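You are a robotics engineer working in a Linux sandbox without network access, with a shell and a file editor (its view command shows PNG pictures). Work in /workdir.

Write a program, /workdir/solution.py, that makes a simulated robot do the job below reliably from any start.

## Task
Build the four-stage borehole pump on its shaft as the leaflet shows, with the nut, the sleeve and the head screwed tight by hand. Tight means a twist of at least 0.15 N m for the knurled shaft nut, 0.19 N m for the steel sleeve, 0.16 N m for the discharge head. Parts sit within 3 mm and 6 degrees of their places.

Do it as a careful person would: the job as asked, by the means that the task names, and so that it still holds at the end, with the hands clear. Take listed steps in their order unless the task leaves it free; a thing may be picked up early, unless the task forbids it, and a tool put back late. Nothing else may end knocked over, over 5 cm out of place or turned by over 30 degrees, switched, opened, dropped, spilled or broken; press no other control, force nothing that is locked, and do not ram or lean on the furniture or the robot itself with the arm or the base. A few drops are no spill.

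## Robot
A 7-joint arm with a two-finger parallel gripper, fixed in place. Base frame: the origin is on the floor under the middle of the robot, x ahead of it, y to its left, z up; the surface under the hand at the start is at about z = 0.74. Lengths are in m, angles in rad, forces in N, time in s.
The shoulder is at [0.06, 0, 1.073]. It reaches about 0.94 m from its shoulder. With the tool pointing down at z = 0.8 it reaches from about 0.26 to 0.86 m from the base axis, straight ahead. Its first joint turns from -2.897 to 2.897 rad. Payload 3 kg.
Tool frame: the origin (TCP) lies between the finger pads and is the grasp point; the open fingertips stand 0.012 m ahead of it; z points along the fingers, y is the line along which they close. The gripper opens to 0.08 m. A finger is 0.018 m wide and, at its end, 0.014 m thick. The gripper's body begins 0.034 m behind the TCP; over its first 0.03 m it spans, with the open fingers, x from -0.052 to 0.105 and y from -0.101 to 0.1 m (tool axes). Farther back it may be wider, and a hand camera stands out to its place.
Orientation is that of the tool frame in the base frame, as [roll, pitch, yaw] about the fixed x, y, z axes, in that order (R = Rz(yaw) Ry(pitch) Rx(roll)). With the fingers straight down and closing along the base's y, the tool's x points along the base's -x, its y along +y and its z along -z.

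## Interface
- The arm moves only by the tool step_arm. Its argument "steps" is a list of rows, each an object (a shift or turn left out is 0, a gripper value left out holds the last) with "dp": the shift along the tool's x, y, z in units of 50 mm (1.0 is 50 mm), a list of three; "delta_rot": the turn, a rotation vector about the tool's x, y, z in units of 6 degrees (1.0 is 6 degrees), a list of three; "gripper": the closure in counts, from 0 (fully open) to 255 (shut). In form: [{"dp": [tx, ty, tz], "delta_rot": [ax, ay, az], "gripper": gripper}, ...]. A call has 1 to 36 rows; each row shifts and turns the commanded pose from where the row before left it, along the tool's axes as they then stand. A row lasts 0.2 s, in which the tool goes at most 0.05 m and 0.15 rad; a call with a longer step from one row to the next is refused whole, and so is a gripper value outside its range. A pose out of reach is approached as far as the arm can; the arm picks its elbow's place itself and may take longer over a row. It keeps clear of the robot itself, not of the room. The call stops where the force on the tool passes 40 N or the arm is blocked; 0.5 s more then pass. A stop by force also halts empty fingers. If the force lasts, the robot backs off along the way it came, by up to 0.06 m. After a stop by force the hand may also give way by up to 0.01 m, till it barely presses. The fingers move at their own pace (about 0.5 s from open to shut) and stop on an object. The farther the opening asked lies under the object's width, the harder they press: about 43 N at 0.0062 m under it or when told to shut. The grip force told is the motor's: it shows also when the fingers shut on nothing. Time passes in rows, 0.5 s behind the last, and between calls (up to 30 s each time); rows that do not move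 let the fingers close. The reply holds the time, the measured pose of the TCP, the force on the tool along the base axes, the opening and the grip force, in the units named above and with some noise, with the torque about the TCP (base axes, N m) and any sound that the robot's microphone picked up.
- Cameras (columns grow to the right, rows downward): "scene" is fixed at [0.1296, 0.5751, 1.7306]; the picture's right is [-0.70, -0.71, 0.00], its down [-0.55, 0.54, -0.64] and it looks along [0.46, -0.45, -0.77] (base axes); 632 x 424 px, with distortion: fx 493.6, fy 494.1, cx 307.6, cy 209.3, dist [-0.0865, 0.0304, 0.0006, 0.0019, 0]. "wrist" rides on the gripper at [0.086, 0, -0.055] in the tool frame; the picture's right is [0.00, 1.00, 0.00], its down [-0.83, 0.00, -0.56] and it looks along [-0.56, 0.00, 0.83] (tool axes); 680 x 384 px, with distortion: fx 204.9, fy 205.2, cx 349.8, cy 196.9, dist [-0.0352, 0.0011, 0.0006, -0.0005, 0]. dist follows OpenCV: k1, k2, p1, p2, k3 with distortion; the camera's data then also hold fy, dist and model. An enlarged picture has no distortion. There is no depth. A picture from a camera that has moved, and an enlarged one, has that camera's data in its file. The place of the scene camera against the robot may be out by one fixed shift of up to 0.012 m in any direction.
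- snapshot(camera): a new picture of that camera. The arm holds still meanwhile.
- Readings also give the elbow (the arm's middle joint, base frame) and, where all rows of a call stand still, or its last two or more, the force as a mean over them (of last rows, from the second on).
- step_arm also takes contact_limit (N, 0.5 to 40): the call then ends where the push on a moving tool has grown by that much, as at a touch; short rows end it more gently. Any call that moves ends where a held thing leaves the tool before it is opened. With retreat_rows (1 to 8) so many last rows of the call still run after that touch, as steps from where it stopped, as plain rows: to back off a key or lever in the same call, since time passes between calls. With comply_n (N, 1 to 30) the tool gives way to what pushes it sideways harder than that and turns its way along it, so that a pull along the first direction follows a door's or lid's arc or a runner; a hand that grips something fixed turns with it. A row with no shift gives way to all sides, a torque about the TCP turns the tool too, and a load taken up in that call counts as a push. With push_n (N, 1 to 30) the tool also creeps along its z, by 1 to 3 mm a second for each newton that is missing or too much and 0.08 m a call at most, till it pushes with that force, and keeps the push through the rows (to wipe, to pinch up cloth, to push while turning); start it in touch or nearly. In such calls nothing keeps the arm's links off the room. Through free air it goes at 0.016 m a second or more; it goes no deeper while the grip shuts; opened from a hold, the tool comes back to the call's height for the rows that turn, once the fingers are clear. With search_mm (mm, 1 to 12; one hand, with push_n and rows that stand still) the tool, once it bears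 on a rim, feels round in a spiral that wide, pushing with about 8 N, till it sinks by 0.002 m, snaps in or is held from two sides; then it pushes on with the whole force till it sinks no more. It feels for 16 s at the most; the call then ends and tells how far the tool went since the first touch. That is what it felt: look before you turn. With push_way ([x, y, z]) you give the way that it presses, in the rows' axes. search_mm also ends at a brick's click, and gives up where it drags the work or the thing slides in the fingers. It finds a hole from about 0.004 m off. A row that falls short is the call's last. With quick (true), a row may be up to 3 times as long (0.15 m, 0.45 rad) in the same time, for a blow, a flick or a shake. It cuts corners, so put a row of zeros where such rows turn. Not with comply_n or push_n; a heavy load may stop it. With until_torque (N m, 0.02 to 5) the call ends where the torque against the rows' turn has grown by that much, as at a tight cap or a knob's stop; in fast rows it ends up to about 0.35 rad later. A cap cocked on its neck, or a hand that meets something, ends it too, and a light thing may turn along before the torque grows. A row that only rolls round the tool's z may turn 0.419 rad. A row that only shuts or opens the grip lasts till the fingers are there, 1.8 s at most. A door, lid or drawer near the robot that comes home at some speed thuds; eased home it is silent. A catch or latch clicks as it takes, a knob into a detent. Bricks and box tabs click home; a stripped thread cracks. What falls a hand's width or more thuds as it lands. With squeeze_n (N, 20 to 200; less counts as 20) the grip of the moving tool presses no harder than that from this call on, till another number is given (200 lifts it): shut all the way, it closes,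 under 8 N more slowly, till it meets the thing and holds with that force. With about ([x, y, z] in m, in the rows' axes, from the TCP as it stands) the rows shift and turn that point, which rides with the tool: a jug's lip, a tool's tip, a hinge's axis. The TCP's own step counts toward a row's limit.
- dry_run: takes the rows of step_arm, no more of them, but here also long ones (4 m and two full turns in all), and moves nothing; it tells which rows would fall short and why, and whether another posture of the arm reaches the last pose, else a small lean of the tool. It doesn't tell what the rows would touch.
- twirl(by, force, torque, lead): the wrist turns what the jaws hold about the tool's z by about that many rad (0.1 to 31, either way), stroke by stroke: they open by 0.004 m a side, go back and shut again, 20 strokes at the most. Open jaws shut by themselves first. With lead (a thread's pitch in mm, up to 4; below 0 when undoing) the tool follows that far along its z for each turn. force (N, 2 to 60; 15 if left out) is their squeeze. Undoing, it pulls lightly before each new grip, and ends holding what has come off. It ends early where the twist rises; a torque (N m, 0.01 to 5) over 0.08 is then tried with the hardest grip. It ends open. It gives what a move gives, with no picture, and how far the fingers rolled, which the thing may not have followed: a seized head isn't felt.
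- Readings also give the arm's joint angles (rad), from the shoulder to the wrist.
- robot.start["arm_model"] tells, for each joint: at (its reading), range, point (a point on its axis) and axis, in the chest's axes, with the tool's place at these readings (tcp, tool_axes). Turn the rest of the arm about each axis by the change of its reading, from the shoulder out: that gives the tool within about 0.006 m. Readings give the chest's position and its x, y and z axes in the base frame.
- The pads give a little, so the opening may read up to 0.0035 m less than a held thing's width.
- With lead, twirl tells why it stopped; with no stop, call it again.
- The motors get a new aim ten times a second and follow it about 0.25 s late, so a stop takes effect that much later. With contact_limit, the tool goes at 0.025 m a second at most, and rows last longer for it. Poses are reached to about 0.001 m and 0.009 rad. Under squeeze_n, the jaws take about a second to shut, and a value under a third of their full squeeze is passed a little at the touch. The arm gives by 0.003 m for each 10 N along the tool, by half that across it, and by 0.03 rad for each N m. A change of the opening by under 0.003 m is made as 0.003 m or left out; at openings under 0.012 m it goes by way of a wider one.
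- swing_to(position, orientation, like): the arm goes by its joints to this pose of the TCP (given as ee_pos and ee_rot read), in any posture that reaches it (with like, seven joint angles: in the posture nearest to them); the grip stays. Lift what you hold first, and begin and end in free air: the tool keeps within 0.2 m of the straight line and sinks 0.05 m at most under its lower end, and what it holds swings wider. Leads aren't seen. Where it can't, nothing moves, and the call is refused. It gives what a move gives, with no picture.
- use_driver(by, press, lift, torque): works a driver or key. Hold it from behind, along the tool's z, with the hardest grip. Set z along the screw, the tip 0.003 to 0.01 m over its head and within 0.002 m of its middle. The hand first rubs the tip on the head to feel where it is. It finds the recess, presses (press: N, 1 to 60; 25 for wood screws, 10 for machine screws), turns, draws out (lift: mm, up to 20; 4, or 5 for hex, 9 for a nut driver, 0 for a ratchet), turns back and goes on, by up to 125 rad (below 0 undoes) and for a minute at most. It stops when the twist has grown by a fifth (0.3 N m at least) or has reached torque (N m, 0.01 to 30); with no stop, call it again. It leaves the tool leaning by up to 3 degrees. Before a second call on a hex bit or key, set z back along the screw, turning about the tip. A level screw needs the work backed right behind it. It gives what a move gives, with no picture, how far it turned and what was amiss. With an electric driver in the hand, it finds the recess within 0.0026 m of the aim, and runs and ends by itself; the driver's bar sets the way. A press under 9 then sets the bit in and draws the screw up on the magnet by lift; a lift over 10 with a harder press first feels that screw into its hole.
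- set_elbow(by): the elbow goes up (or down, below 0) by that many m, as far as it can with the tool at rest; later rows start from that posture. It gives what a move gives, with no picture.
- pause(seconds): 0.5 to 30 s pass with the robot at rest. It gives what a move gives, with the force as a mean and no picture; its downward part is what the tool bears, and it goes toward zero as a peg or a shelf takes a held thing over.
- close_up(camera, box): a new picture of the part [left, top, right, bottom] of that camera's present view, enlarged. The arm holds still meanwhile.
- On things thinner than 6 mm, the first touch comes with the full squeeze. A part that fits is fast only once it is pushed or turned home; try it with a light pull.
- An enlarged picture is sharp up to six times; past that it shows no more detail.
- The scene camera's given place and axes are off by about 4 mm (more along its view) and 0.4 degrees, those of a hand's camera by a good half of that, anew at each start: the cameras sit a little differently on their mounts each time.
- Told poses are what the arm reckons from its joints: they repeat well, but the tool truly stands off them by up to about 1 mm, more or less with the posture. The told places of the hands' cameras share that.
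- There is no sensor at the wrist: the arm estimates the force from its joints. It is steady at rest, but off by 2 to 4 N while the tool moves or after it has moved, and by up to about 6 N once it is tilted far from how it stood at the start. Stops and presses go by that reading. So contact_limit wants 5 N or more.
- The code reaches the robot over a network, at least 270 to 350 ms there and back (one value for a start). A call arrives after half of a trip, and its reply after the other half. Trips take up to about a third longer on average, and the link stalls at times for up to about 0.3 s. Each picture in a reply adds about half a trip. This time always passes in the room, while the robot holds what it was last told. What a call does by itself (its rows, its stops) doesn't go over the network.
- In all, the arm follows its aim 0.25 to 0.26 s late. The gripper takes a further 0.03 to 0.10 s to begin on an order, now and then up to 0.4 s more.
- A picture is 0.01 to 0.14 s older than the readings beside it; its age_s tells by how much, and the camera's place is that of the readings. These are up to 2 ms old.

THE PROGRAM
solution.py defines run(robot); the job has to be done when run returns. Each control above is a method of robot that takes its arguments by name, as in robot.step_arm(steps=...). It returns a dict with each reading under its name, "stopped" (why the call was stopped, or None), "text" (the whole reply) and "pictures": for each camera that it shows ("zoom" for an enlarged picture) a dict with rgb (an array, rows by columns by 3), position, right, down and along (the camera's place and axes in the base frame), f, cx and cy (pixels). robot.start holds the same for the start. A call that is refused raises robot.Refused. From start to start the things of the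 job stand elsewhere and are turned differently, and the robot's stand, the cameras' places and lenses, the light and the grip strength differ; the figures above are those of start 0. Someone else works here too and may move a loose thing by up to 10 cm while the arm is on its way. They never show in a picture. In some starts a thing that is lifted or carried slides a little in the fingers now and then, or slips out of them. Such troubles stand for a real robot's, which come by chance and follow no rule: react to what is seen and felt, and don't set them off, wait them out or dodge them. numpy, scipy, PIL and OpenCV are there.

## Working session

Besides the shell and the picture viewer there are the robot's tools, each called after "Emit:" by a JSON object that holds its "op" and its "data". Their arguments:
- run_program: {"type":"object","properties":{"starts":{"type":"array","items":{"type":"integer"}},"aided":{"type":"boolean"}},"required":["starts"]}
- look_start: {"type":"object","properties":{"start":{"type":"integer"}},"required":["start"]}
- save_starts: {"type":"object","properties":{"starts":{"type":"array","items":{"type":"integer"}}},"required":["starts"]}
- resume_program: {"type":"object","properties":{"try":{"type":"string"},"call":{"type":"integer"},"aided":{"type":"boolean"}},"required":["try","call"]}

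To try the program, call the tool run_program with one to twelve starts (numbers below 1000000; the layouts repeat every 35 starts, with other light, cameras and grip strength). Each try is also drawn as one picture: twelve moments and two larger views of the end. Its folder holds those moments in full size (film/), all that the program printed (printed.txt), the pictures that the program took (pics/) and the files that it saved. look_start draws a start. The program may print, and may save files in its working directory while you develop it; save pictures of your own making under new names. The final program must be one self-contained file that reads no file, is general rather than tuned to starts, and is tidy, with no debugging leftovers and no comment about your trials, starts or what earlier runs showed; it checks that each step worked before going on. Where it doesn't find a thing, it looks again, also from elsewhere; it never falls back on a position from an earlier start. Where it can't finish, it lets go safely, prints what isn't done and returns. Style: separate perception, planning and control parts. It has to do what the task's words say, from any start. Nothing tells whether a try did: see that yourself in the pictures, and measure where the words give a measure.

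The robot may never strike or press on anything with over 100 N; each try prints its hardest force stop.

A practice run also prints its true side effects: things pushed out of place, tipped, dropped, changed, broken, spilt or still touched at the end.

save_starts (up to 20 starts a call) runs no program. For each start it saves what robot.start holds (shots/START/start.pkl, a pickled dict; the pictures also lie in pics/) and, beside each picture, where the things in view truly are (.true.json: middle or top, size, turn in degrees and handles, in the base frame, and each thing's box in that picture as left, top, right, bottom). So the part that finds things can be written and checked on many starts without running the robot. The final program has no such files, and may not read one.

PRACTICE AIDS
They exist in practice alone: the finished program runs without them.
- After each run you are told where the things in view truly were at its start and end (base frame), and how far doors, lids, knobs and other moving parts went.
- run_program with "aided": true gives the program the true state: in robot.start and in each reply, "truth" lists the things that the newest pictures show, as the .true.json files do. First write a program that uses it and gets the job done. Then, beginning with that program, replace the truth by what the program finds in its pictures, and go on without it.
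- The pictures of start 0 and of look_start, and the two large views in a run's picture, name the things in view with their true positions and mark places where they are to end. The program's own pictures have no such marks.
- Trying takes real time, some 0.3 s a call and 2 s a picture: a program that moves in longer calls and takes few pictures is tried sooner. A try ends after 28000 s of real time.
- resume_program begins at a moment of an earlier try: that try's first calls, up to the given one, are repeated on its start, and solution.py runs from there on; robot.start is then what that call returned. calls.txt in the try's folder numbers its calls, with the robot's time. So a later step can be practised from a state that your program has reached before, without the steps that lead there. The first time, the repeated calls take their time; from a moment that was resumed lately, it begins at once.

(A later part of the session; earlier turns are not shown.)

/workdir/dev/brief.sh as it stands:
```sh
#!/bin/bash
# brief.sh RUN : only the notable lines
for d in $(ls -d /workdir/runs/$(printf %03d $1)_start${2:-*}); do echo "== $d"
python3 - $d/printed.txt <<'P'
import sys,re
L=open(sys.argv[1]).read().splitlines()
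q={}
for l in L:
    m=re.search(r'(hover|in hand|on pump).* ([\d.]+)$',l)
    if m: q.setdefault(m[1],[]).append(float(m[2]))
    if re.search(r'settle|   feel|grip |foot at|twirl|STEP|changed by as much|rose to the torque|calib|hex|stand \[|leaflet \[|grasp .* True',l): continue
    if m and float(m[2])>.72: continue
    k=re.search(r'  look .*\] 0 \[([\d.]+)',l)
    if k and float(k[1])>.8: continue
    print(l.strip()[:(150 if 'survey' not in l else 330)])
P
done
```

Emit:
{"op": "run_program", "data": {"starts": [35,37,51,52,53,70,71,73,74,83,89,76]}}

```text
start 35: the program ran to its end; ended at 1774 s after 722 calls; force stops 1, the hardest at 40 N; side effects: none; picture: runs/045_start35/film.png
truly, at the start (base frame, m): stage impeller middle [0.402, 0.199, 0.751], turned 1.0 degrees; diffuser bowl middle [0.645, -0.311, 0.751], turned 102.0 degrees; stage impeller middle [0.703, 0.239, 0.751], turned -90.0 degrees; diffuser bowl middle [0.811, -0.159, 0.751], turned -10.0 degrees; stage impeller middle [0.553, -0.101, 0.751], turned -120.0 degrees; diffuser bowl middle [0.815, -0.275, 0.751], turned 4.0 degrees; stage impeller middle [0.788, 0.467, 0.751], turned 145.0 degrees; diffuser bowl middle [0.685, -0.169, 0.751], turned 63.0 degrees; shaft bush middle [0.543, 0.178, 0.746], turned 46.0 degrees; valve seat middle [0.501, 0.114, 0.758], turned 88.0 degrees; check valve middle [0.774, 0.327, 0.752], turned 113.0 degrees; knurled shaft nut middle [0.735, 0.165, 0.746], turned -165.0 degrees; steel sleeve middle [0.54, -0.221, 0.768], turned 14.0 degrees; discharge head middle [0.733, -0.046, 0.759], turned 142.0 degrees
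truly, at the end (base frame, m): valve seat middle [0.654, 0.1, 0.899], turned 93.0 degrees; check valve middle [0.655, 0.1, 0.925], turned 113.0 degrees; steel sleeve middle [0.655, 0.1, 0.856], turned -71.0 degrees; discharge head middle [0.655, 0.1, 0.939], turned 130.0 degrees; leaflet middle [0.99, 0.138, 0.873], turned -85.0 degrees
mp [ 0.0744 -0.3027  0.6911] 0.13916110872178558 0.98
[717 1745 p153]    feel [-0.0744 -0.4009  0.2089] [ 2.  -0.2  2.1]
[718 1746 p153]    settle [-0.0744 -0.1009  0.3089] [0.1102 0.0392 0.3877]
[719 1770 p153]    ! the twist at the wrist rose to the torque asked for None [0.6547 0.1011 0.9556] [-0.1 -0.2  1.6] 0.0651 
[719 1770 p153]    twirl [0.6547 0.1011 0.9556] 0.0651 1.92 3
[721 1771 p154]   on pump [0.1702 0.1016 0.5206] 0.4131109706083256 0.98
The pump is built.
END [722, 1773.6, 154]

start 37: the program ran to its end; ended at 1026 s after 416 calls; force stops 0; side effects: none; picture: runs/045_start37/film.png
truly, at the start (base frame, m): stage impeller middle [0.65, -0.171, 0.751], turned -155.0 degrees; diffuser bowl middle [0.588, -0.407, 0.751], turned -130.0 degrees; stage impeller middle [0.48, 0.219, 0.751], turned 85.0 degrees; diffuser bowl middle [0.421, -0.25, 0.751], turned -109.0 degrees; stage impeller middle [0.669, 0.155, 0.751], turned 80.0 degrees; diffuser bowl middle [0.78, -0.309, 0.751], turned -109.0 degrees; stage impeller middle [0.442, -0.009, 0.751], turned 16.0 degrees; diffuser bowl middle [0.524, -0.163, 0.751], turned 7.0 degrees; shaft bush middle [0.717, 0.079, 0.746], turned 62.0 degrees; valve seat middle [0.579, 0.219, 0.758], turned -45.0 degrees; check valve middle [0.53, 0.05, 0.752], turned -60.0 degrees; knurled shaft nut middle [0.789, 0.002, 0.746], turned 39.0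 degrees; steel sleeve middle [0.555, -0.293, 0.768], turned -154.0 degrees; discharge head middle [0.755, -0.112, 0.759], turned -133.0 degrees
truly, at the end (base frame, m): valve seat middle [0.605, -0.05, 0.899], turned -75.0 degrees; check valve middle [0.604, -0.05, 0.925], turned -71.0 degrees; steel sleeve middle [0.605, -0.05, 0.856], turned -85.0 degrees; discharge head middle [0.605, -0.05, 0.939], turned -130.0 degrees; leaflet middle [0.933, 0.046, 0.873], turned -91.0 degrees
ump [-0.0226 -0.0344  0.1161] 0.25474174669003585 0.97
[411 997 p86]    feel [-0.3079 -0.849  -0.0161] [1.1 2.  1.9]
[412 998 p86]    settle [0.1921 0.151  0.6839] [ 0.0534  0.2295 -0.0119]
[413 1022 p86]    ! the twist at the wrist rose to the torque asked for None [ 0.605  -0.0496  0.9556] [ 1.1 -1.5  0.3] 0.0652 
[413 1022 p86]    twirl [ 0.605  -0.0496  0.9556] 0.0652 1.204 3
[415 1024 p87]   on pump [ 0.2815  0.1704 -0.0679] 0.3897016326807088 0.98
The pump is built.
END [416, 1025.8, 87]

start 51: the program ran to its end; ended at 1060 s after 422 calls; force stops 1, the hardest at 40 N; side effects: none; picture: runs/045_start51/film.png
truly, at the start (base frame, m): stage impeller middle [0.671, -0.304, 0.751], turned 143.0 degrees; diffuser bowl middle [0.467, -0.437, 0.751], turned 158.0 degrees; stage impeller middle [0.596, 0.002, 0.751], turned 40.0 degrees; diffuser bowl middle [0.434, -0.175, 0.751], turned -52.0 degrees; stage impeller middle [0.76, 0.189, 0.751], turned 87.0 degrees; diffuser bowl middle [0.499, -0.013, 0.751], turned 7.0 degrees; stage impeller middle [0.7, -0.004, 0.751], turned -140.0 degrees; diffuser bowl middle [0.593, -0.325, 0.751], turned 87.0 degrees; shaft bush middle [0.523, -0.249, 0.746], turned 178.0 degrees; valve seat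 middle [0.573, 0.133, 0.758], turned -17.0 degrees; check valve middle [0.733, 0.063, 0.752], turned 18.0 degrees; knurled shaft nut middle [0.794, 0.012, 0.746], turned 27.0 degrees; steel sleeve middle [0.785, -0.433, 0.768], turned -175.0 degrees; discharge head middle [0.763, -0.142, 0.759], turned 25.0 degrees
truly, at the end (base frame, m): valve seat middle [0.605, -0.15, 0.899], turned -48.0 degrees; check valve middle [0.605, -0.15, 0.925], turned -2.0 degrees; steel sleeve middle [0.605, -0.15, 0.856], turned -91.0 degrees; discharge head middle [0.605, -0.15, 0.939], turned 11.0 degrees; leaflet middle [0.965, -0.099, 0.873], turned -98.0 degrees
p [-0.151   0.0073  0.0611] 0.46580868872494036 0.95
[414 1030 p91]    feel [ 0.3435  0.1314 -0.0611] [ 0.3 -0.4  0.8]
[418 1034 p91]    settle [ 0.1435  0.3314 -0.5611] [0.2184 0.1147 0.193 ]
[419 1056 p91]    ! the twist at the wrist rose to the torque asked for None [ 0.6052 -0.1489  0.9545] [-0.7 -0.7  0.5] 0.0642 
[419 1056 p91]    twirl [ 0.6052 -0.1489  0.9545] 0.0642 0.035 2
[421 1058 p92]   on pump [0.1136 0.3592 0.1554] 0.2863545311513569 0.97
The pump is built.
END [422, 1060.3, 92]

start 52: the program ran to its end; ended at 1628 s after 654 calls; force stops 0; side effects: none; picture: runs/045_start52/film.png
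truly, at the start (base frame, m): stage impeller middle [0.501, 0.564, 0.751], turned 3.0 degrees; diffuser bowl middle [0.605, 0.333, 0.751], turned -101.0 degrees; stage impeller middle [0.416, 0.446, 0.751], turned 31.0 degrees; diffuser bowl middle [0.587, 0.2, 0.751], turned -82.0 degrees; stage impeller middle [0.708, 0.34, 0.751], turned 157.0 degrees; diffuser bowl middle [0.453, 0.285, 0.751], turned -102.0 degrees; stage impeller middle [0.314, 0.475, 0.751], turned -126.0 degrees; diffuser bowl middle [0.709, 0.179, 0.751], turned -128.0 degrees; shaft bush middle [0.599, 0.486, 0.746], turned 42.0 degrees; valve seat middle [0.375, 0.658, 0.758], turned -92.0 degrees; check valve middle [0.464, 0.713, 0.752], turned 25.0 degrees; knurled shaft nut middle [0.555, 0.504, 0.746], turned -62.0 degrees; steel sleeve middle [0.858, 0.353, 0.768], turned 88.0 degrees; discharge head middle [0.677, 0.466, 0.759], turned 169.0 degrees
truly, at the end (base frame, m): valve seat middle [0.534, 0.392, 0.899], turned -106.0 degrees; check valve middle [0.535, 0.393, 0.925], turned 2.0 degrees; steel sleeve middle [0.534, 0.392, 0.856], turned 9.0 degrees; discharge head middle [0.534, 0.392, 0.939], turned -164.0 degrees; leaflet middle [0.737, 0.705, 0.873], turned -50.0 degrees
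1732 -0.0201  0.9792] 0.18205635235372347 0.96
[649 1598 p124]    feel [-0.0476 -0.0556 -0.1792] [ 0.4 -0.1  0.8]
[650 1599 p124]    settle [ 0.0524  0.0444 -0.0792] [-0.086   0.5061  0.0179]
[651 1624 p124]    ! the twist at the wrist rose to the torque asked for None [0.5337 0.3928 0.9546] [ 0.6 -1.   0.1] 0.0647 
[651 1624 p124]    twirl [0.5337 0.3928 0.9546] 0.0647 2.374 3
[653 1626 p125]   on pump [-0.0112  0.4711  0.1324] 0.4763664734066354 0.96
The pump is built.
END [654, 1627.7, 125]

start 53: the program ran to its end; ended at 1224 s after 598 calls; force stops 0; side effects: none; picture: runs/045_start53/film.png
truly, at the start (base frame, m): stage impeller middle [0.413, 0.448, 0.751], turned 172.0 degrees; diffuser bowl middle [0.54, 0.145, 0.751], turned 3.0 degrees; stage impeller middle [0.596, 0.422, 0.751], turned 139.0 degrees; diffuser bowl middle [0.775, 0.257, 0.751], turned -42.0 degrees; stage impeller middle [0.621, 0.069, 0.751], turned -155.0 degrees; diffuser bowl middle [0.746, 0.052, 0.751], turned 88.0 degrees; stage impeller middle [0.746, 0.345, 0.751], turned -14.0 degrees; diffuser bowl middle [0.618, 0.146, 0.751], turned -120.0 degrees; shaft bush middle [0.451, 0.389, 0.746], turned 178.0 degrees; valve seat middle [0.488, 0.289, 0.758], turned 15.0 degrees; check valve middle [0.697, 0.48, 0.752], turned -175.0 degrees; knurled shaft nut middle [0.666, 0.355, 0.746], turned -132.0 degrees; steel sleeve middle [0.489, 0.041, 0.768], turned -27.0 degrees; discharge head middle [0.778, 0.167, 0.759], turned 15.0 degrees
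truly, at the end (base frame, m): diffuser bowl middle [0.604, 0.25, 0.826], turned 14.0 degrees; diffuser bowl middle [0.605, 0.251, 0.848], turned -31.0 degrees; diffuser bowl middle [0.605, 0.249, 0.87], turned 98.0 degrees; diffuser bowl middle [0.604, 0.25, 0.804], turned -103.0 degrees; valve seat middle [0.605, 0.25, 0.899], turned 16.0 degrees; check valve middle [0.605, 0.25, 0.925], turned -171.0 degrees; steel sleeve middle [0.999, -0.345, 0.768], turned -50.0 degrees; discharge head middle [0.778, 0.167, 0.759], turned 15.0 degrees
p_arm", steps=rows[first:first + ROWS_PER_CALL], **options))
               ~~~~~~~~~^^^^^^^^^^^^^^^^^^^^^^^^^^^^^^^^^^^^^^^^^^^^^^^^^^^^^^^^^^^^^^^^
  File "solution.py", line 1321, in _ask
    return getattr(self.robot, control)(**arguments)
           ~~~~~~~~~~~~~~~~~~~~~~~~~~~~^^^^^^^^^^^^^
  File "solution.py", line 2028, in f
    if GUARD[1] > 4 + GUARD[0]: raise RuntimeError("guard")
                                ^^^^^^^^^^^^^^^^^^^^^^^^^^^
RuntimeError: guard

END [599, 1223.7, 146]

start 70: the program ran to its end; ended at 1666 s after 652 calls; force stops 0; side effects: none; picture: runs/045_start70/film.png
truly, at the start (base frame, m): stage impeller middle [0.402, 0.199, 0.751], turned 1.0 degrees; diffuser bowl middle [0.645, -0.311, 0.751], turned 102.0 degrees; stage impeller middle [0.703, 0.239, 0.751], turned -90.0 degrees; diffuser bowl middle [0.811, -0.159, 0.751], turned -10.0 degrees; stage impeller middle [0.553, -0.101, 0.751], turned -120.0 degrees; diffuser bowl middle [0.815, -0.275, 0.751], turned 4.0 degrees; stage impeller middle [0.788, 0.467, 0.751], turned 145.0 degrees; diffuser bowl middle [0.685, -0.169, 0.751], turned 63.0 degrees; shaft bush middle [0.543, 0.178, 0.746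], turned 46.0 degrees; valve seat middle [0.501, 0.114, 0.758], turned 88.0 degrees; check valve middle [0.774, 0.327, 0.752], turned 113.0 degrees; knurled shaft nut middle [0.735, 0.165, 0.746], turned -165.0 degrees; steel sleeve middle [0.54, -0.221, 0.768], turned 14.0 degrees; discharge head middle [0.733, -0.046, 0.759], turned 142.0 degrees
truly, at the end (base frame, m): valve seat middle [0.655, 0.099, 0.899], turned 89.0 degrees; check valve middle [0.654, 0.099, 0.925], turned 104.0 degrees; steel sleeve middle [0.655, 0.1, 0.856], turned -52.0 degrees; discharge head middle [0.655, 0.1, 0.939], turned 170.0 degrees; leaflet middle [0.99, 0.138, 0.873], turned -85.0 degrees
 pump [ 0.1146 -0.2118  0.9772] 0.4868101796343038 0.95
[647 1634 p128]    feel [0.1228 0.5996 0.3228] [0.2 0.2 1.6]
[648 1636 p128]    settle [-0.1772  0.3996 -0.3772] [-0.1653  0.2745  0.3847]
[649 1662 p128]    ! the twist at the wrist rose to the torque asked for None [0.6546 0.0999 0.9553] [0.  0.5 1.5] 0.0643 
[649 1662 p128]    twirl [0.6546 0.0999 0.9553] 0.0643 1.745 3
[651 1663 p129]   on pump [ 0.0462 -0.0474  0.1759] 0.2544873226521454 0.95
The pump is built.
END [652, 1665.6, 129]

start 71: the program ran to its end; ended at 1082 s after 445 calls; force stops 0; side effects: none; picture: runs/045_start71/film.png
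truly, at the start (base frame, m): stage impeller middle [0.43, 0.338, 0.751], turned 95.0 degrees; diffuser bowl middle [0.532, 0.357, 0.751], turned 31.0 degrees; stage impeller middle [0.19, 0.396, 0.751], turned 77.0 degrees; diffuser bowl middle [0.653, 0.322, 0.751], turned -137.0 degrees; stage impeller middle [0.328, 0.602, 0.751], turned 143.0 degrees; diffuser bowl middle [0.333, 0.379, 0.751], turned 134.0 degrees; stage impeller middle [0.259, 0.432, 0.751], turned 111.0 degrees; diffuser bowl middle [0.69, 0.237, 0.751], turned -164.0 degrees; shaft bush middle [0.589, 0.581, 0.746], turned 170.0 degrees; valve seat middle [0.301, 0.809, 0.758], turned 29.0 degrees; check valve middle [0.42, 0.554, 0.752], turned 115.0 degrees; knurled shaft nut middle [0.539, 0.534, 0.746], turned -105.0 degrees; steel sleeve middle [0.778, 0.343, 0.768], turned 129.0 degrees; discharge head middle [0.603, 0.486, 0.759], turned 64.0 degrees
truly, at the end (base frame, m): valve seat middle [0.463, 0.463, 0.899], turned 1.0 degrees; check valve middle [0.463, 0.464, 0.925], turned 111.0 degrees; steel sleeve middle [0.463, 0.463, 0.856], turned -10.0 degrees; discharge head middle [0.463, 0.463, 0.939], turned 66.0 degrees; leaflet middle [0.656, 0.734, 0.873], turned -47.0 degrees
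991 p94]   on pump [0.07 0.03 4.87] 0.4094615837328662 0.95
[440 994 p94]    feel [-0.0506 -0.2485 -0.3701] [2.7 1.2 1.6]
[441 996 p94]    settle [ 0.0494 -0.2485 -0.0701] [-0.0402 -0.1705  0.05  ]
[442 1078 p94]    ! the twist at the wrist rose to the torque asked for None [0.4629 0.4633 0.9555] [2.6 1.6 0. ] 0.0647 
[442 1078 p94]    twirl [0.4629 0.4633 0.9555] 0.0647 18.535 9
[444 1080 p95]   on pump [-0.0378  0.0429  0.04  ] 0.4752252119098355 0.95
The pump is built.
END [445, 1082.0, 95]

start 73: the program ran to its end; ended at 1507 s after 568 calls; force stops 0; side effects: none; picture: runs/045_start73/film.png
truly, at the start (base frame, m): stage impeller middle [0.62, -0.213, 0.751], turned -87.0 degrees; diffuser bowl middle [0.736, -0.218, 0.751], turned -36.0 degrees; stage impeller middle [0.637, 0.206, 0.751], turned -94.0 degrees; diffuser bowl middle [0.415, -0.124, 0.751], turned -172.0 degrees; stage impeller middle [0.701, 0.19, 0.751], turned -80.0 degrees; diffuser bowl middle [0.593, -0.391, 0.751], turned -41.0 degrees; stage impeller middle [0.501, -0.016, 0.751], turned -68.0 degrees; diffuser bowl middle [0.797, -0.316, 0.751], turned -158.0 degrees; shaft bush middle [0.556, 0.316, 0.746], turned 29.0 degrees; valve seat middle [0.705, 0.088, 0.758], turned 109.0 degrees; check valve middle [0.56, 0.103, 0.752], turned -171.0 degrees; knurled shaft nut middle [0.745, -0.076, 0.746], turned -22.0 degrees; steel sleeve middle [0.44, -0.342, 0.768], turned 35.0 degrees; discharge head middle [0.675, -0.31, 0.759], turned -91.0 degrees
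truly, at the end (base frame, m): valve seat middle [0.605, -0.1, 0.899], turned 89.0 degrees; check valve middle [0.605, -0.101, 0.925], turned 170.0 degrees; steel sleeve middle [0.605, -0.1, 0.856], turned -50.0 degrees; discharge head middle [0.605, -0.1, 0.939], turned -70.0 degrees; leaflet middle [0.942, 0.015, 0.873], turned -101.0 degrees
3 -0.2591  0.3494] 0.35823366590558864 0.94
[563 1478 p115]    feel [-0.2674  0.5384  0.3506] [ 1.4 -1.3  0.2]
[564 1479 p115]    settle [-0.0674 -0.4616  0.6506] [0.0954 0.1112 0.0943]
[565 1503 p115]    ! the twist at the wrist rose to the torque asked for None [ 0.6052 -0.0999  0.9551] [ 2.  -2.2 -0.7] 0.0653 
[565 1503 p115]    twirl [ 0.6052 -0.0999  0.9551] 0.0653 0.593 3
[567 1504 p116]   on pump [-0.0069  0.3119  0.3506] 0.4521095692205067 0.96
The pump is built.
END [568, 1506.8, 116]

start 74: the program ran to its end; ended at 1005 s after 415 calls; force stops 0; side effects: none; picture: runs/045_start74/film.png
truly, at the start (base frame, m): stage impeller middle [0.425, 0.587, 0.751], turned 34.0 degrees; diffuser bowl middle [0.369, 0.341, 0.751], turned -123.0 degrees; stage impeller middle [0.296, 0.503, 0.751], turned -104.0 degrees; diffuser bowl middle [0.451, 0.199, 0.751], turned 112.0 degrees; stage impeller middle [0.171, 0.587, 0.751], turned -47.0 degrees; diffuser bowl middle [0.574, 0.132, 0.751], turned 136.0 degrees; stage impeller middle [0.24, 0.684, 0.751], turned -169.0 degrees; diffuser bowl middle [0.627, 0.212, 0.751], turned 141.0 degrees; shaft bush middle [0.66, 0.386, 0.746], turned -57.0 degrees; valve seat middle [0.361, 0.639, 0.758], turned 174.0 degrees; check valve middle [0.547, 0.61, 0.752], turned 6.0 degrees; knurled shaft nut middle [0.466, 0.545, 0.746], turned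 30.0 degrees; steel sleeve middle [0.808, 0.339, 0.768], turned -177.0 degrees; discharge head middle [0.623, 0.477, 0.759], turned 152.0 degrees
truly, at the end (base frame, m): valve seat middle [0.499, 0.428, 0.899], turned 147.0 degrees; check valve middle [0.499, 0.428, 0.925], turned 0.0 degrees; steel sleeve middle [0.499, 0.428, 0.856], turned 163.0 degrees; discharge head middle [0.499, 0.428, 0.939], turned 153.0 degrees; leaflet middle [0.705, 0.725, 0.873], turned -42.0 degrees
on pump [-0.2174  0.0316  0.1855] 0.3951647696163863 0.94
[410 986 p86]    feel [-0.3207  0.3017 -0.1855] [-1.3  0.5 -0.4]
[411 987 p86]    settle [-0.3207  0.4017 -0.0855] [ 0.1875 -0.085  -0.0847]
[412 1001 p86]    ! the twist at the wrist rose to the torque asked for None [0.498  0.4283 0.9552] [-1.8  0.2 -1.4] 0.0642 
[412 1001 p86]    twirl [0.498  0.4283 0.9552] 0.0642 0.471 2
[414 1002 p87]   on pump [0.0889 0.0459 0.0483] 0.4257194408462042 0.94
The pump is built.
END [415, 1004.8, 87]

start 83: the program ran to its end; ended at 3194 s after 1031 calls; force stops 0; side effects: none; picture: runs/045_start83/film.png
truly, at the start (base frame, m): stage impeller middle [0.517, -0.239, 0.751], turned 18.0 degrees; diffuser bowl middle [0.726, -0.229, 0.751], turned 5.0 degrees; stage impeller middle [0.689, -0.14, 0.751], turned 97.0 degrees; diffuser bowl middle [0.591, -0.316, 0.751], turned 91.0 degrees; stage impeller middle [0.481, -0.12, 0.751], turned 171.0 degrees; diffuser bowl middle [0.407, -0.23, 0.751], turned -113.0 degrees; stage impeller middle [0.646, -0.236, 0.751], turned -12.0 degrees; diffuser bowl middle [0.562, -0.441, 0.751], turned -76.0 degrees; shaft bush middle [0.584, 0.036, 0.746], turned 56.0 degrees; valve seat middle [0.653, 0.165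, 0.758], turned -120.0 degrees; check valve middle [0.653, 0.012, 0.752], turned 47.0 degrees; knurled shaft nut middle [0.776, -0.09, 0.746], turned 90.0 degrees; steel sleeve middle [0.605, -0.554, 0.768], turned -10.0 degrees; discharge head middle [0.717, -0.395, 0.759], turned 39.0 degrees
truly, at the end (base frame, m): valve seat middle [0.605, -0.15, 0.899], turned -126.0 degrees; check valve middle [0.604, -0.15, 0.925], turned 39.0 degrees; steel sleeve middle [0.605, -0.15, 0.856], turned -167.0 degrees; discharge head middle [0.605, -0.15, 0.939], turned 39.0 degrees; leaflet middle [0.928, -0.02, 0.873], turned -85.0 degrees
334  0.0632] 0.40881059866218433 0.96
[1026 3168 p202]    feel [ 0.434  -0.0201  0.6368] [0.8 0.7 0.3]
[1027 3168 p202]    settle [ 0.034  -0.2201 -0.5632] [-0.1331 -0.3931  0.0728]
[1028 3190 p202]    ! the twist at the wrist rose to the torque asked for None [ 0.6045 -0.1516  0.9541] [-0.3  0.6 -0.9] 0.0653 
[1028 3190 p202]    twirl [ 0.6045 -0.1516  0.9541] 0.0653 0.035 2
[1030 3192 p203]   on pump [ 0.0323  0.1765 -0.1616] 0.2974611148191995 0.97
The pump is built.
END [1031, 3193.8, 203]

start 89: the program ran to its end; ended at 1581 s after 636 calls; force stops 1, the hardest at 40 N; side effects: none; picture: runs/045_start89/film.png
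truly, at the start (base frame, m): stage impeller middle [0.798, 0.21, 0.751], turned -173.0 degrees; diffuser bowl middle [0.653, 0.123, 0.751], turned -20.0 degrees; stage impeller middle [0.648, 0.244, 0.751], turned -106.0 degrees; diffuser bowl middle [0.575, -0.152, 0.751], turned -29.0 degrees; stage impeller middle [0.659, -0.184, 0.751], turned 88.0 degrees; diffuser bowl middle [0.572, -0.276, 0.751], turned -27.0 degrees; stage impeller middle [0.517, 0.046, 0.751], turned 48.0 degrees; diffuser bowl middle [0.477, -0.147, 0.751], turned 103.0 degrees; shaft bush middle [0.711, 0.001, 0.746], turned -35.0 degrees; valve seat middle [0.459, -0.05, 0.758], turned -118.0 degrees; check valve middle [0.582, 0.245, 0.752], turned -92.0 degrees; knurled shaft nut middle [0.725, -0.048, 0.746], turned -69.0 degrees; steel sleeve middle [0.704, -0.288, 0.768], turned 31.0 degrees; discharge head middle [0.799, -0.054, 0.759], turned 94.0 degrees
truly, at the end (base frame, m): valve seat middle [0.605, -0.05, 0.899], turned -116.0 degrees; check valve middle [0.604, -0.049, 0.925], turned -121.0 degrees; steel sleeve middle [0.605, -0.05, 0.856], turned -54.0 degrees; discharge head middle [0.605, -0.05, 0.939], turned 88.0 degrees; leaflet middle [0.965, -0.065, 0.873], turned -83.0 degrees
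.2738 -0.0433  0.5214] 0.2507188657697045 0.94
[631 1552 p129]    feel [-0.1304  0.329   0.2786] [2.2 3.9 0.2]
[632 1553 p129]    settle [ 0.0696  0.329  -0.1214] [ 0.2295 -0.3869 -0.073 ]
[633 1577 p129]    ! the twist at the wrist rose to the torque asked for None [ 0.6048 -0.0505  0.9551] [ 2.3  1.7 -0.3] 0.0651 
[633 1577 p129]    twirl [ 0.6048 -0.0505  0.9551] 0.0651 1.03 3
[635 1578 p130]   on pump [0.058  0.1324 0.156 ] 0.38057380985783373 0.96
The pump is built.
END [636, 1580.5, 130]

start 76: the program ran to its end; ended at 1745 s after 693 calls; force stops 0; side effects: none; picture: runs/045_start76/film.png
truly, at the start (base frame, m): stage impeller middle [0.647, -0.387, 0.751], turned 170.0 degrees; diffuser bowl middle [0.104, -0.786, 0.751], turned 121.0 degrees; stage impeller middle [0.569, -0.237, 0.751], turned 97.0 degrees; diffuser bowl middle [0.102, -0.375, 0.751], turned 8.0 degrees; stage impeller middle [0.16, -0.459, 0.751], turned 60.0 degrees; diffuser bowl middle [0.233, -0.393, 0.751], turned -132.0 degrees; stage impeller middle [0.491, -0.289, 0.751], turned 87.0 degrees; diffuser bowl middle [0.35, -0.686, 0.751], turned -132.0 degrees; shaft bush middle [0.381, -0.352, 0.746], turned 55.0 degrees; valve seat middle [0.234, -0.281, 0.758], turned -36.0 degrees; check valve middle [0.267, -0.619, 0.752], turned -120.0 degrees; knurled shaft nut middle [0.519, -0.486, 0.746], turned 159.0 degrees; steel sleeve middle [0.175, -0.683, 0.768], turned -180.0 degrees; discharge head middle [0.424, -0.629, 0.759], turned 118.0 degrees
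truly, at the end (base frame, m): valve seat middle [0.357, -0.498, 0.899], turned -39.0 degrees; check valve middle [0.357, -0.499, 0.925], turned -105.0 degrees; steel sleeve middle [0.357, -0.499, 0.856], turned 34.0 degrees; discharge head middle [0.357, -0.499, 0.939], turned 128.0 degrees; leaflet middle [0.576, -0.719, 0.873], turned -134.0 degrees
on pump [ 0.27 -0.43  2.06] 0.2580527662799388 0.96
[688 1726 p145]    feel [-0.0511 -0.1462 -0.463 ] [ 0.3 -0.2  2.6]
[689 1727 p145]    settle [0.3489 0.0538 0.337 ] [-0.274   0.0902  0.3022]
[690 1740 p145]    ! the twist at the wrist rose to the torque asked for None [ 0.3586 -0.497   0.9571] [-1.  -1.1  2.5] 0.0648 
[690 1740 p145]    twirl [ 0.3586 -0.497   0.9571] 0.0648 0.035 2
[692 1742 p146]   on pump [0.36 0.15 1.64] 0.41490271366471476 0.99
The pump is built.
END [693, 1744.4, 146]
```

```bash
cd /workdir && dev/brief.sh 45 53 | tail -50
```

```text
[361 629 p86]   grasp [ 0.9   0.57  0.76 -0.6  -0.12  1.77] False 0.039 10.0
[367 640 p87]   set down [0.88 0.57 0.76 0.52 0.01 1.59] 115
[378 664 p88]    swung [ 0.75  0.06  0.15  1.97 -0.01  1.11 -1.61]
[380 665 p89]   look shaft nut [0.4162 0.4414 0.7506] [ 2.66 -5.21] 90 [0.76, 0.56, 0.16, 0.13, 0.5, 0.36, 0.76, 0.23, 0.29]
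[381 665 p89]   grasp [ 0.89  0.57  0.76 -0.87  0.01  1.56] False 0.039 4.4
[387 685 p90]   set down [0.89 0.57 0.76 0.44 0.   1.58] 15
[398 709 p91]    swung [ 0.74  0.06  0.17  1.97 -0.01  1.11 -1.59]
[407 723 p93]    ! stopped in row 5: the held thing left the tool; the commanded pose is  None [0.4896 0.3919 0.8334] [0.  0.6 1. ] 0.0
Step 10: the shaft nut slipped in the fingers.
[421 749 p99] survey [('impeller', 0.221, 0.565), ('sleeve', 0.492, 0.042), ('seat', 0.489, 0.29), ('valve', 0.695, 0.478), ('head', 0.777, 0.169), ('nut', 0.458, 0.416)]
[424 753 p100]   on pump [ 0.    0.04 -2.2 ] 0.16626493057791775 0.29
[426 755 p101]   on pump [ 0.1  -0.15 -2.44] 0.2970307268743548 0.31
[429 761 p101]    probe 0.0137 0.013199999999999998 0.0
[503 1046 p114]   grasp [ 0.6467  0.7976  0.765  -0.0559 -0.067  -0.6952] False 0.032 2.1
[509 1058 p115]   set down [ 0.8494  0.5444  0.7653 -0.0435 -0.0754 -0.5235] 0
[538 1105 p121]   look steel sleeve [0.4894 0.0415 0.768 ] [-2.67 -0.7 ] 90 [0.76, 0.26, 0.76]
[539 1105 p121]   grasp [ 0.1442  0.4021  0.768  -0.0507 -0.071  -0.6202] False 0.074 3.3
[546 1120 p122]   set down [ 0.12  0.42  0.85 -1.49 -0.    1.57] 0
[548 1129 p122]    ! stopped in row 29: the held thing left the tool; the commanded pose is thud [0.4763 0.0488 0.9183] [-0.2  3.1 -4.7] 0.0
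Step 13: the steel sleeve slipped in the fingers.
[562 1155 p128] survey [('impeller', 0.221, 0.565), ('head', 0.775, 0.168)]
[574 1179 p134] survey [('impeller', 0.221, 0.565), ('head', 0.777, 0.165)]
[586 1203 p140] survey [('impeller', 0.221, 0.565), ('head', 0.775, 0.165)]
[598 1224 p146] survey [('impeller', 0.221, 0.565), ('head', 0.776, 0.165)]
[1] += 1; return _survey(self, *a, **k)
~~~~~~~^^^^^^^^^^^^^^^
File "solution.py", line 1607, in survey
self.look_from(tool_pose(away + turn + shift, radius, 1.06))
~~~~~~~~~~~~~~^^^^^^^^^^^^^^^^^^^^^^^^^^^^^^^^^^^^^^^^^^^^^^
File "solution.py", line 1546, in look_from
self.go(viewpoint, opening=0.08)
~~~~~~~^^^^^^^^^^^^^^^^^^^^^^^^^
File "solution.py", line 1538, in go
arm.move(way[-1], pace, opening, via=way[1:-1])
~~~~~~~~^^^^^^^^^^^^^^^^^^^^^^^^^^^^^^^^^^^^^^^
File "solution.py", line 1355, in move
self._follow(goal, pace, opening, via)
~~~~~~~~~~~~^^^^^^^^^^^^^^^^^^^^^^^^^^
File "solution.py", line 1345, in _follow
self._read(self._ask("step_arm", steps=rows[first:first + ROWS_PER_CALL], **options))
~~~~~~~~~^^^^^^^^^^^^^^^^^^^^^^^^^^^^^^^^^^^^^^^^^^^^^^^^^^^^^^^^^^^^^^^^
File "solution.py", line 1321, in _ask
return getattr(self.robot, control)(**arguments)
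~~~~~~~~~~~~~~~~~~~~~~~~~~~~^^^^^^^^^^^^^
File "solution.py", line 2028, in f
if GUARD[1] > 4 + GUARD[0]: raise RuntimeError("guard")
^^^^^^^^^^^^^^^^^^^^^^^^^^^
RuntimeError: guard

END [599, 1223.7, 146]
```

```bash
cd /workdir && for s in 35 37 51 52 70 71 73 74 83 89 76; do echo "== $s"; grep -E "^Step|stop|force" runs/045_start$s/printed.txt | grep -v "twist" | cut -c1-170 | head -20; done
```

```text
== 35
Step 3: the stage impeller is no longer where it was.
force: [-0.3, -0.2, 0.4]
[293 539 p67]    ! stopped in row 4: the force on the tool changed by as much as was aske None [0.513  0.3019 0.7554] [0.7 0.  1.6] 0.0212 
[313 569 p70]    ! stopped in row 3: the force on the tool changed by as much as was aske None [0.6548 0.0999 0.9139] [0.8 1.1 0.5] 0.0212 
[431 946 p89]    ! stopped in row 11: the force on the tool changed by as much as was ask None [0.6548 0.1005 0.9266] [ 0.   1.1 -1.7] 0.0552 
force: [-0.3, 0.8, 
[468 1076 p97]    ! stopped in row 5: the held thing left the tool; the commanded pose is  None [ 0.5891 -0.1335  0.8446] [-0.3 -0.3  0. ] 0.0321 
Step 14: the discharge head slipped in the fingers.
Step 13: no thread is found; the steel sleeve has to be turned over.
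[547 1316 p114]    ! stopped in row 15: the held thing left the tool; the commanded pose is None [0.4642 0.2394 0.9443] [2.6 0.1 1.1] 0.0 
Step 13: the steel sleeve slipped in the fingers.
[615 1433 p132]    ! stopped in row 6: the held thing left the tool; the commanded pose is  None [0.4442 0.2746 0.8889] [ 0.7 -0.3  0.1] 0.0 
Step 13: the steel sleeve slipped in the fingers.
[651 1503 p142]    ! stopped in row 4: the force on the tool changed by as much as was aske None [0.5087 0.3037 0.8685] [ 1.   1.8 -2.2] 0.0552 
[664 1525 p144]    ! stopped in row 1: the force on the tool passed its limit at 40 N (the  None [0.513  0.3024 0.8763] [ 0.4 -0.5  1.2] 0.0559 
[676 1548 p145]    ! stopped in row 11: the force on the tool changed by as much as was ask None [0.6549 0.1009 0.9258] [ 0.6  0.  -1.7] 0.0556 
[706 1670 p151]    ! stopped in row 3: the force on the tool changed by as much as was aske None [0.6545 0.1012 0.9601] [ 0.7  0.7 -1.8] 0.0422 
== 37
force: [0.7, 0.1, 0.7
[248 409 p57]    ! stopped in row 3: the force on the tool changed by as much as was aske None [ 0.6026 -0.0501  0.9152] [2.2 0.1 1.9] 0.0209 
[344 748 p74]    ! stopped in row 4: the force on the tool changed by as much as was aske None [ 0.5203 -0.2925  0.847 ] [ 0.2 -2.4  0.7] 0.0562 
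force: [2.3, 0.3, 0.4]
[400 919 p84]    ! stopped in row 3: the force on the tool changed by as much as was aske None [ 0.6041 -0.0503  0.9595] [ 0.6 -1.  -2.1] 0.0421 
== 51
force: [0.5, 0.0, 0.2]
force: [0.6, 0.4, 0.5]
Step 7: the stage impeller is no longer where it was.
[248 436 p61]    ! stopped in row 3: the force on the tool changed by as much as was aske None [ 0.6035 -0.15    0.915 ] [0.4 0.7 2.1] 0.0209 
[362 809 p81]    ! stopped in row 11: the force on the tool changed by as much as was ask None [ 0.6049 -0.1501  0.9256] [-0.3 -0.2 -1.2] 0.0564 
[377 886 p84]    ! the force on the tool passed its limit at 40 N (the readings are from  None [ 0.6051 -0.1495  0.921 ] [-0.4  0.1  0.4] 0.0564 
force: [-0.5, -0.4, 0
[403 951 p89]    ! stopped in row 3: the force on the tool changed by as much as was aske None [ 0.6049 -0.1502  0.9593] [-1.  -0.7 -0.6] 0.0422 
== 52
force: [1.8, 0.6, -0.
force: [1.3, -0.4, -1.3
force: [0.3, 1.5, -0.5]
force: [0.1, 0.7, -1.0
[273 484 p63]    ! stopped in row 3: the force on the tool changed by as much as was aske None [0.534  0.3931 0.9151] [ 0. -1.  2.] 0.0211 
Step 12: the check valve is not in its place.
[415 898 p86]    ! stopped in row 4: the force on the tool changed by as much as was aske None [0.5831 0.1493 0.8662] [ 1.  -0.4  1.6] 0.0558 
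[440 943 p89]    ! stopped in row 11: the force on the tool changed by as much as was ask None [0.5327 0.3938 0.9251] [-0.9 -0.7 -1.3] 0.0558 
force: [-0.7, 0.2, 0.2]
Step 13: no thread is found; the steel sleeve has to be turned over.
[488 1084 p98]    ! stopped in row 4: the force on the tool changed by as much as was aske None [0.3024 0.4314 0.7758] [-0.1 -0.3 -2. ] 0.0422 
[578 1355 p113]    ! stopped in row 4: the force on the tool changed by as much as was aske None [0.5048 0.152  0.866 ] [-0.4 -1.6 -3.6] 0.0554 
[604 1398 p116]    ! stopped in row 11: the force on the tool changed by as much as was ask None [0.5334 0.3938 0.9258] [ 0.4 -1.5 -2.4] 0.0554 
== 70
[195 360 p48]    ! stopped in row 4: the force on the tool changed by as much as was aske None [0.4981 0.3242 0.7651] [-0.4  1.9  4.6] 0.0153 
Step 8: the diffuser bowl is no longer where it was.
force: [-0.4, 0.8, 0.8]
[315 564 p70]    ! stopped in row 3: the force on the tool changed by as much as was aske None [0.6549 0.0993 0.9145] [-0.9  1.5  1.6] 0.0211 
[426 956 p89]    ! stopped in row 11: the force on the tool changed by as much as was ask None [0.6543 0.1004 0.9263] [0.  1.7 0.4] 0.0558 
force: [0.3, 2.6, 1.4
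Step 13: no thread is found; the steel sleeve has to be turned over.
[553 1349 p113]    ! stopped in row 4: the force on the tool changed by as much as was aske None [0.4825 0.2082 0.7667] [ 0.1  1.  -1. ] 0.0554 
[635 1555 p126]    ! stopped in row 3: the force on the tool changed by as much as was aske None [0.6538 0.1008 0.9599] [-0.9  1.6 -0.4] 0.0422 
== 71
force: [2.1, 0.3, 0.2
force: [2.3, 1.7, -0.
[380 818 p83]    ! stopped in row 11: the force on the tool changed by as much as was ask None [0.4622 0.4632 0.9262] [ 0.6  4.4 -1.1] 0.0553 
force: [-0.3, 0.4, 0.1]
== 73
force: [-1.4, 1.3, -0.6
force: [-0.7, -1.1, -1.5
[258 450 p60]    ! stopped in row 3: the force on the tool changed by as much as was aske None [ 0.6054 -0.0996  0.9144] [ 1.2 -1.   0.5] 0.021 
force: [2.2, 0.7, 0.0]
Step 13: no thread is found; the steel sleeve has to be turned over.
[497 1225 p104]    ! stopped in row 4: the force on the tool changed by as much as was aske None [ 0.5083 -0.3104  0.8462] [ 1.1 -4.2  0.9] 0.0555 
[515 1261 p107]    ! stopped in row 11: the force on the tool changed by as much as was ask None [ 0.6062 -0.1012  0.9262] [ 0.  -2.4 -3.5] 0.0558 
[550 1397 p113]    ! stopped in row 3: the force on the tool changed by as much as was aske None [ 0.6047 -0.1     0.9605] [ 0.  -1.8 -2.4] 0.0423 
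== 74
force: [-0.3, -0.9, -
force: [-0.3, -0.2, -
[246 432 p57]    ! stopped in row 3: the force on the tool changed by as much as was aske None [0.4973 0.4288 0.9153] [-2.  -0.6  0.3] 0.0209 
force: [-1.7, -0.3, -1
[398 903 p84]    ! stopped in row 3: the force on the tool changed by as much as was aske None [0.4985 0.4291 0.9612] [-1.  -0.6 -0.2] 0.0422 
== 83
force: [0.7, -0.4, -0.5]
[44 92 p21]    ! stopped in row 4: the force on the tool changed by as much as was aske None [0.4851 0.1333 0.7644] [-1.2 -0.5  0.6] 0.0151 
force: [0.2, 1.2, -0.4
force: [0.4, 0.6, 0.1
[95 185 p31]    ! stopped in row 5: the held thing left the tool; the commanded pose is  None [ 0.6459 -0.237   0.8436] [ 0.5  0.  -0.5] 0.0 
Step 3: the stage impeller slipped in the fingers.
force: [0.4, -0.3, -
force: [0.7, 0.3, -1.0]
[293 510 p70]    ! stopped in row 3: the force on the tool changed by as much as was aske None [ 0.6047 -0.1506  0.9149] [0.9 0.1 1. ] 0.0211 
Step 13: the steel sleeve is no longer where it was.
[416 849 p93]    ! stopped in row 11: the force on the tool changed by as much as was ask None [ 0.6046 -0.1516  0.9259] [ 1.2  0.2 -1.4] 0.0554 
Step 13: no thread is found; the steel sleeve has to be turned over.
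[489 1135 p105]    ! stopped in row 4: the held thing left the tool; the commanded pose is  None [ 0.606  -0.1509  0.9584] [ 0.7  0.  -0.3] 0.0052 
Step 13: the steel sleeve slipped in the fingers.
[524 1310 p114]    ! stopped in row 2: the force on the tool changed by as much as was aske None [ 0.6045 -0.1517  0.9243] [-1.3  0.9  0.8] 0.0554 
[543 1399 p116]    ! stopped in row 2: the force on the tool changed by as much as was aske None [ 0.6047 -0.1506  0.9238] [0.7 1.1 0.5] 0.0564 
Step 13: the steel sleeve does not come off the pump.
[569 1525 p121]    ! stopped in row 4: the force on the tool changed by as much as was aske None [ 0.4792 -0.346   0.8813] [ 0.5  1.  -2.7] 0.0562 
[604 1582 p128]    ! stopped in row 11: the force on the tool changed by as much as was ask None [ 0.6046 -0.1523  0.9256] [ 0.4  1.7 -1.4] 0.0562 
Step 13: no thread is found; the steel sleeve has to be turned over.
== 89
force: [0.7, 0.6, -1.0]
force: [1.5, 2.4, -1
[227 396 p53]    ! stopped in row 4: the force on the tool changed by as much as was aske None [0.4812 0.143  0.7552] [0.6 2.3 1.3] 0.0161 
force: [0.5, 1.7, 0.6]
[279 479 p63]    ! stopped in row 3: the force on the tool changed by as much as was aske None [ 0.6055 -0.0505  0.915 ] [1.4 0.8 0.5] 0.0212 
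Step 12: the check valve is not in its place.
Step 12: the check valve sits askew in the fingers.
[426 885 p92]    ! stopped in row 1: the force on the tool passed its limit at 40 N (the  None [ 0.5546 -0.281   0.8762] [ 1.3  2.9 -1.6] 0.0564 
[438 908 p93]    ! stopped in row 11: the force on the tool changed by as much as was ask None [ 0.6054 -0.0503  0.9262] [ 0.5  0.9 -1.8] 0.0564 
force: [0.2, 2.7, -2.0]
Step 13: no thread is found; the steel sleeve has to be turned over.
[490 1065 p103]    ! stopped in row 4: the force on the tool changed by as much as was aske None [0.4818 0.1427 0.7752] [-0.1  1.5 -2.1] 0.0421 
[593 1353 p121]    ! stopped in row 11: the force on the tool changed by as much as was ask None [ 0.6047 -0.0497  0.9261] [ 1.3  2.6 -3. ] 0.0559 
[620 1475 p127]    ! stopped in row 3: the force on the tool changed by as much as was aske None [ 0.6053 -0.0501  0.9603] [ 0.8  1.6 -2.5] 0.0421 
== 76
[176 324 p44]    ! stopped in row 10: the held thing left the tool; the commanded pose is thud [ 0.4523 -0.4168  0.8713] [-0.9  0.7  1.8] 0.0 
Step 7: the stage impeller slipped in the fingers.
Step 7: the fingers missed the stage impeller on the pump.
[200 367 p52]    ! stopped in row 2: the held thing left the tool; the commanded pose is  None [ 0.3559 -0.4967  0.9359] [-0.3 -0.1  1.5] 0.0 
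Step 7: the arm did not get where it was sent.
[286 515 p69]    ! stopped in row 3: the force on the tool changed by as much as was aske None [ 0.3582 -0.4971  0.9148] [-1.6 -0.3  2.8] 0.0207 
force: [-2.0, -0.6, 1.
[372 810 p85]    ! stopped in row 1: the held thing left the tool; the commanded pose is  None [ 0.1243 -0.5419  0.9162] [ 1.3 -2.6 -0.3] 0.0 
Step 13: the steel sleeve slipped in the fingers.
[422 910 p97]    ! stopped in row 11: the force on the tool changed by as much as was ask None [ 0.358  -0.4984  0.9258] [ 0.4 -0.2  2. ] 0.0552 
force: [-1.0, 0.5, 3.9]
Step 13: no thread is found; the steel sleeve has to be turned over.
[611 1420 p133]    ! stopped in row 4: the force on the tool changed by as much as was aske None [ 0.4873 -0.2981  0.8661] [-1.2  0.5  1. ] 0.0554 
[671 1608 p143]    ! stopped in row 3: the force on the tool changed by as much as was aske None [ 0.3574 -0.4968  0.9603] [-2.   1.1  0.7] 0.0422 
```

```bash
cd /workdir && grep -E "calib|hex|on pump|foot at|twirl \[" runs/045_start76/printed.txt | cut -c1-150 | awk 'NR<=70'
```

```text
[17 25 p12] calib [ 0.3568 -0.4962  0.74  ] 0.7923 [ 0.0007  0.0029 -0.0018  0.0013 -0.0012 -0.0025] 0.9211961727506748
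[17 25 p12] hex [ 0.2677 -0.3206  0.    ] 0.8346 15.41
[54 102 p21]   foot at 111.24
[57 105 p22]   on pump [0.2359 0.4677 0.821 ] 0.2290286952491259 0.79
[77 140 p25]   foot at 114.38
[80 143 p26]   on pump [0.1012 1.169  0.0751] 0.13569921685421787 0.83
[101 182 p29]   foot at 113.96
[104 185 p30]   on pump [0.226  0.5619 0.0463] 0.16323762222421498 0.8
[121 218 p33]   foot at 113.26
[124 221 p34]   on pump [-0.0738 -0.2221  0.1127] 0.13648059983085337 0.75
[140 255 p37]   foot at 112.7
[143 258 p38]   on pump [-0.1554  0.2337  0.3331] 0.3403607241146582 0.77
[162 293 p41]   foot at 113.77
[165 296 p42]   on pump [0.3515 0.0477 0.6516] 0.3405604233079522 0.77
[193 356 p51]   on pump [-0.32 -0.13 -3.23] 1.0540110560801796 0.0
[195 358 p52]   on pump [-0.3  -0.29 -1.81] 0.8188597802469079 0.38
[202 368 p53]   on pump [-0.27 -0.18 -3.31] 1.4016624656129733 0.0
[204 370 p54]   on pump [-0.29 -0.34 -1.74] 1.0084683841395436 0.41
[224 410 p57]   foot at 120.06
[227 412 p58]   on pump [-0.1581  0.0703  0.733 ] 0.3814916184606609 0.84
[246 451 p61]   foot at 119.51
[249 454 p62]   on pump [ 0.897  -0.3164  0.0356] 0.39474324825098556 0.7
[266 483 p65]   foot at 143.1
[269 486 p66]   on pump [-0.2076 -0.0141  0.4568] 0.31853081801566063 0.83
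[286 515 p69]   foot at 159.72
[289 518 p70]   on pump [-0.    0.07  6.96] 0.19820454439983537 0.92
[293 585 p70]    twirl [ 0.3578 -0.4973  0.913 ] 0.0335 19.548 7
[295 587 p71]   on pump [-0.08 -0.15  2.74] 0.40427019535007663 0.92
[299 678 p71]    twirl [ 0.3577 -0.4971  0.9072] 0.0335 18.343 9
[301 679 p72]   on pump [ 0.1923 -0.1114  0.2067] 0.5629869264409242 0.9
[316 708 p75]   foot at 140.77
[319 711 p76]   on pump [0.4172 0.6523 0.0465] 0.16535345070965748 0.96
[354 772 p82]   foot at 172.62
[357 774 p83]   on pump [0.87 1.17 1.44] 0.0806387746011913 0.95
[422 910 p97]   foot at 50.19
[425 913 p98]   on pump [0.82 0.07 5.28] 0.24222401628628915 0.97
[427 915 p99]   on pump [-0.04 -0.18  1.97] 0.054612089559216384 0.96
[431 981 p99]    twirl [ 0.3576 -0.4974  0.921 ] 0.0703 16.406 6
[433 983 p100]   on pump [-0.2298  0.0029  0.4941] 0.18391264445567548 0.97
[438 1015 p100]    twirl [ 0.3581 -0.4972  0.9215] 0.0704 2.635 3
[440 1017 p101]   on pump [-0.2116  0.3138  0.087 ] 0.32466179171086496 0.96
[476 1083 p107]   foot at 179.51
[479 1086 p108]   on pump [-0.2717 -0.1972  0.4074] 0.0671297735330287 0.98
[481 1088 p109]   on pump [-0.4134 -0.2639  0.4645] 0.03170145900582611 0.97
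[499 1118 p112]   on pump [-1.0448  0.3469 -1.0225] 0.5538842948361199 0.91
[507 1179 p112]    twirl [ 0.3581 -0.497   0.923 ] 0.0703 -12.008 5
[509 1181 p113]   on pump [-0.04  0.3   3.06] 0.16373325569009922 0.97
[514 1247 p113]    twirl [ 0.3577 -0.4971  0.9266] 0.0708 -12.008 5
[516 1249 p114]   on pump [0.04 0.3  4.53] 0.19152134873459895 0.96
[532 1283 p116]   on pump [-0.29  0.3  -5.78] 0.42961409506976866 0.0
[534 1285 p117]   on pump [-0.04  0.2  -1.3 ] 0.1471463165094888 0.24
[540 1295 p118]   on pump [-0.69  1.79  0.24] 0.3041269510612535 0.81
[542 1296 p119]   on pump [-0.62  1.78  0.2 ] 0.28705212642918715 0.79
[557 1322 p120]   foot at 140.42
[560 1325 p121]   on pump [-0.265  -0.357   0.2869] 0.3039048823094328 0.81
[562 1326 p122]   on pump [-0.09 -1.57  1.04] 0.14471589561173734 0.98
[564 1329 p123]   on pump [-0.47 -0.11 -2.41] 0.3375486779597579 0.44
[566 1332 p124]   on pump [-0.01  0.23 -3.  ] 0.23144141814440983 0.0
[572 1342 p125]   on pump [-0.1596 -0.1751  0.2574] 0.2967295630989673 0.81
[574 1343 p126]   on pump [-0.28 -1.7   0.94] 0.1506801307440912 0.98
[632 1464 p136]   foot at 50.01
[635 1467 p137]   on pump [0.14 0.26 4.57] 0.21780779603155415 0.97
[637 1469 p138]   on pump [0.703  0.3483 1.1464] 0.18496486139448381 0.97
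[641 1536 p138]    twirl [ 0.3579 -0.497   0.9219] 0.0705 16.581 6
[643 1538 p139]   on pump [-0.3209 -0.2058  0.6448] 0.15375639250661008 0.97
[647 1568 p139]    twirl [ 0.3581 -0.4971  0.9219] 0.0709 2.007 3
[649 1570 p140]   on pump [-0.2901  0.1992  0.0272] 0.25877889912164853 0.96
[671 1608 p143]   foot at 184.03
[674 1610 p144]   on pump [-0.04 -0.1   5.27] 0.1393361559460889 0.95
[680 1685 p144]    twirl [ 0.3575 -0.4975  0.956 ] 0.0642 18.675 7
```

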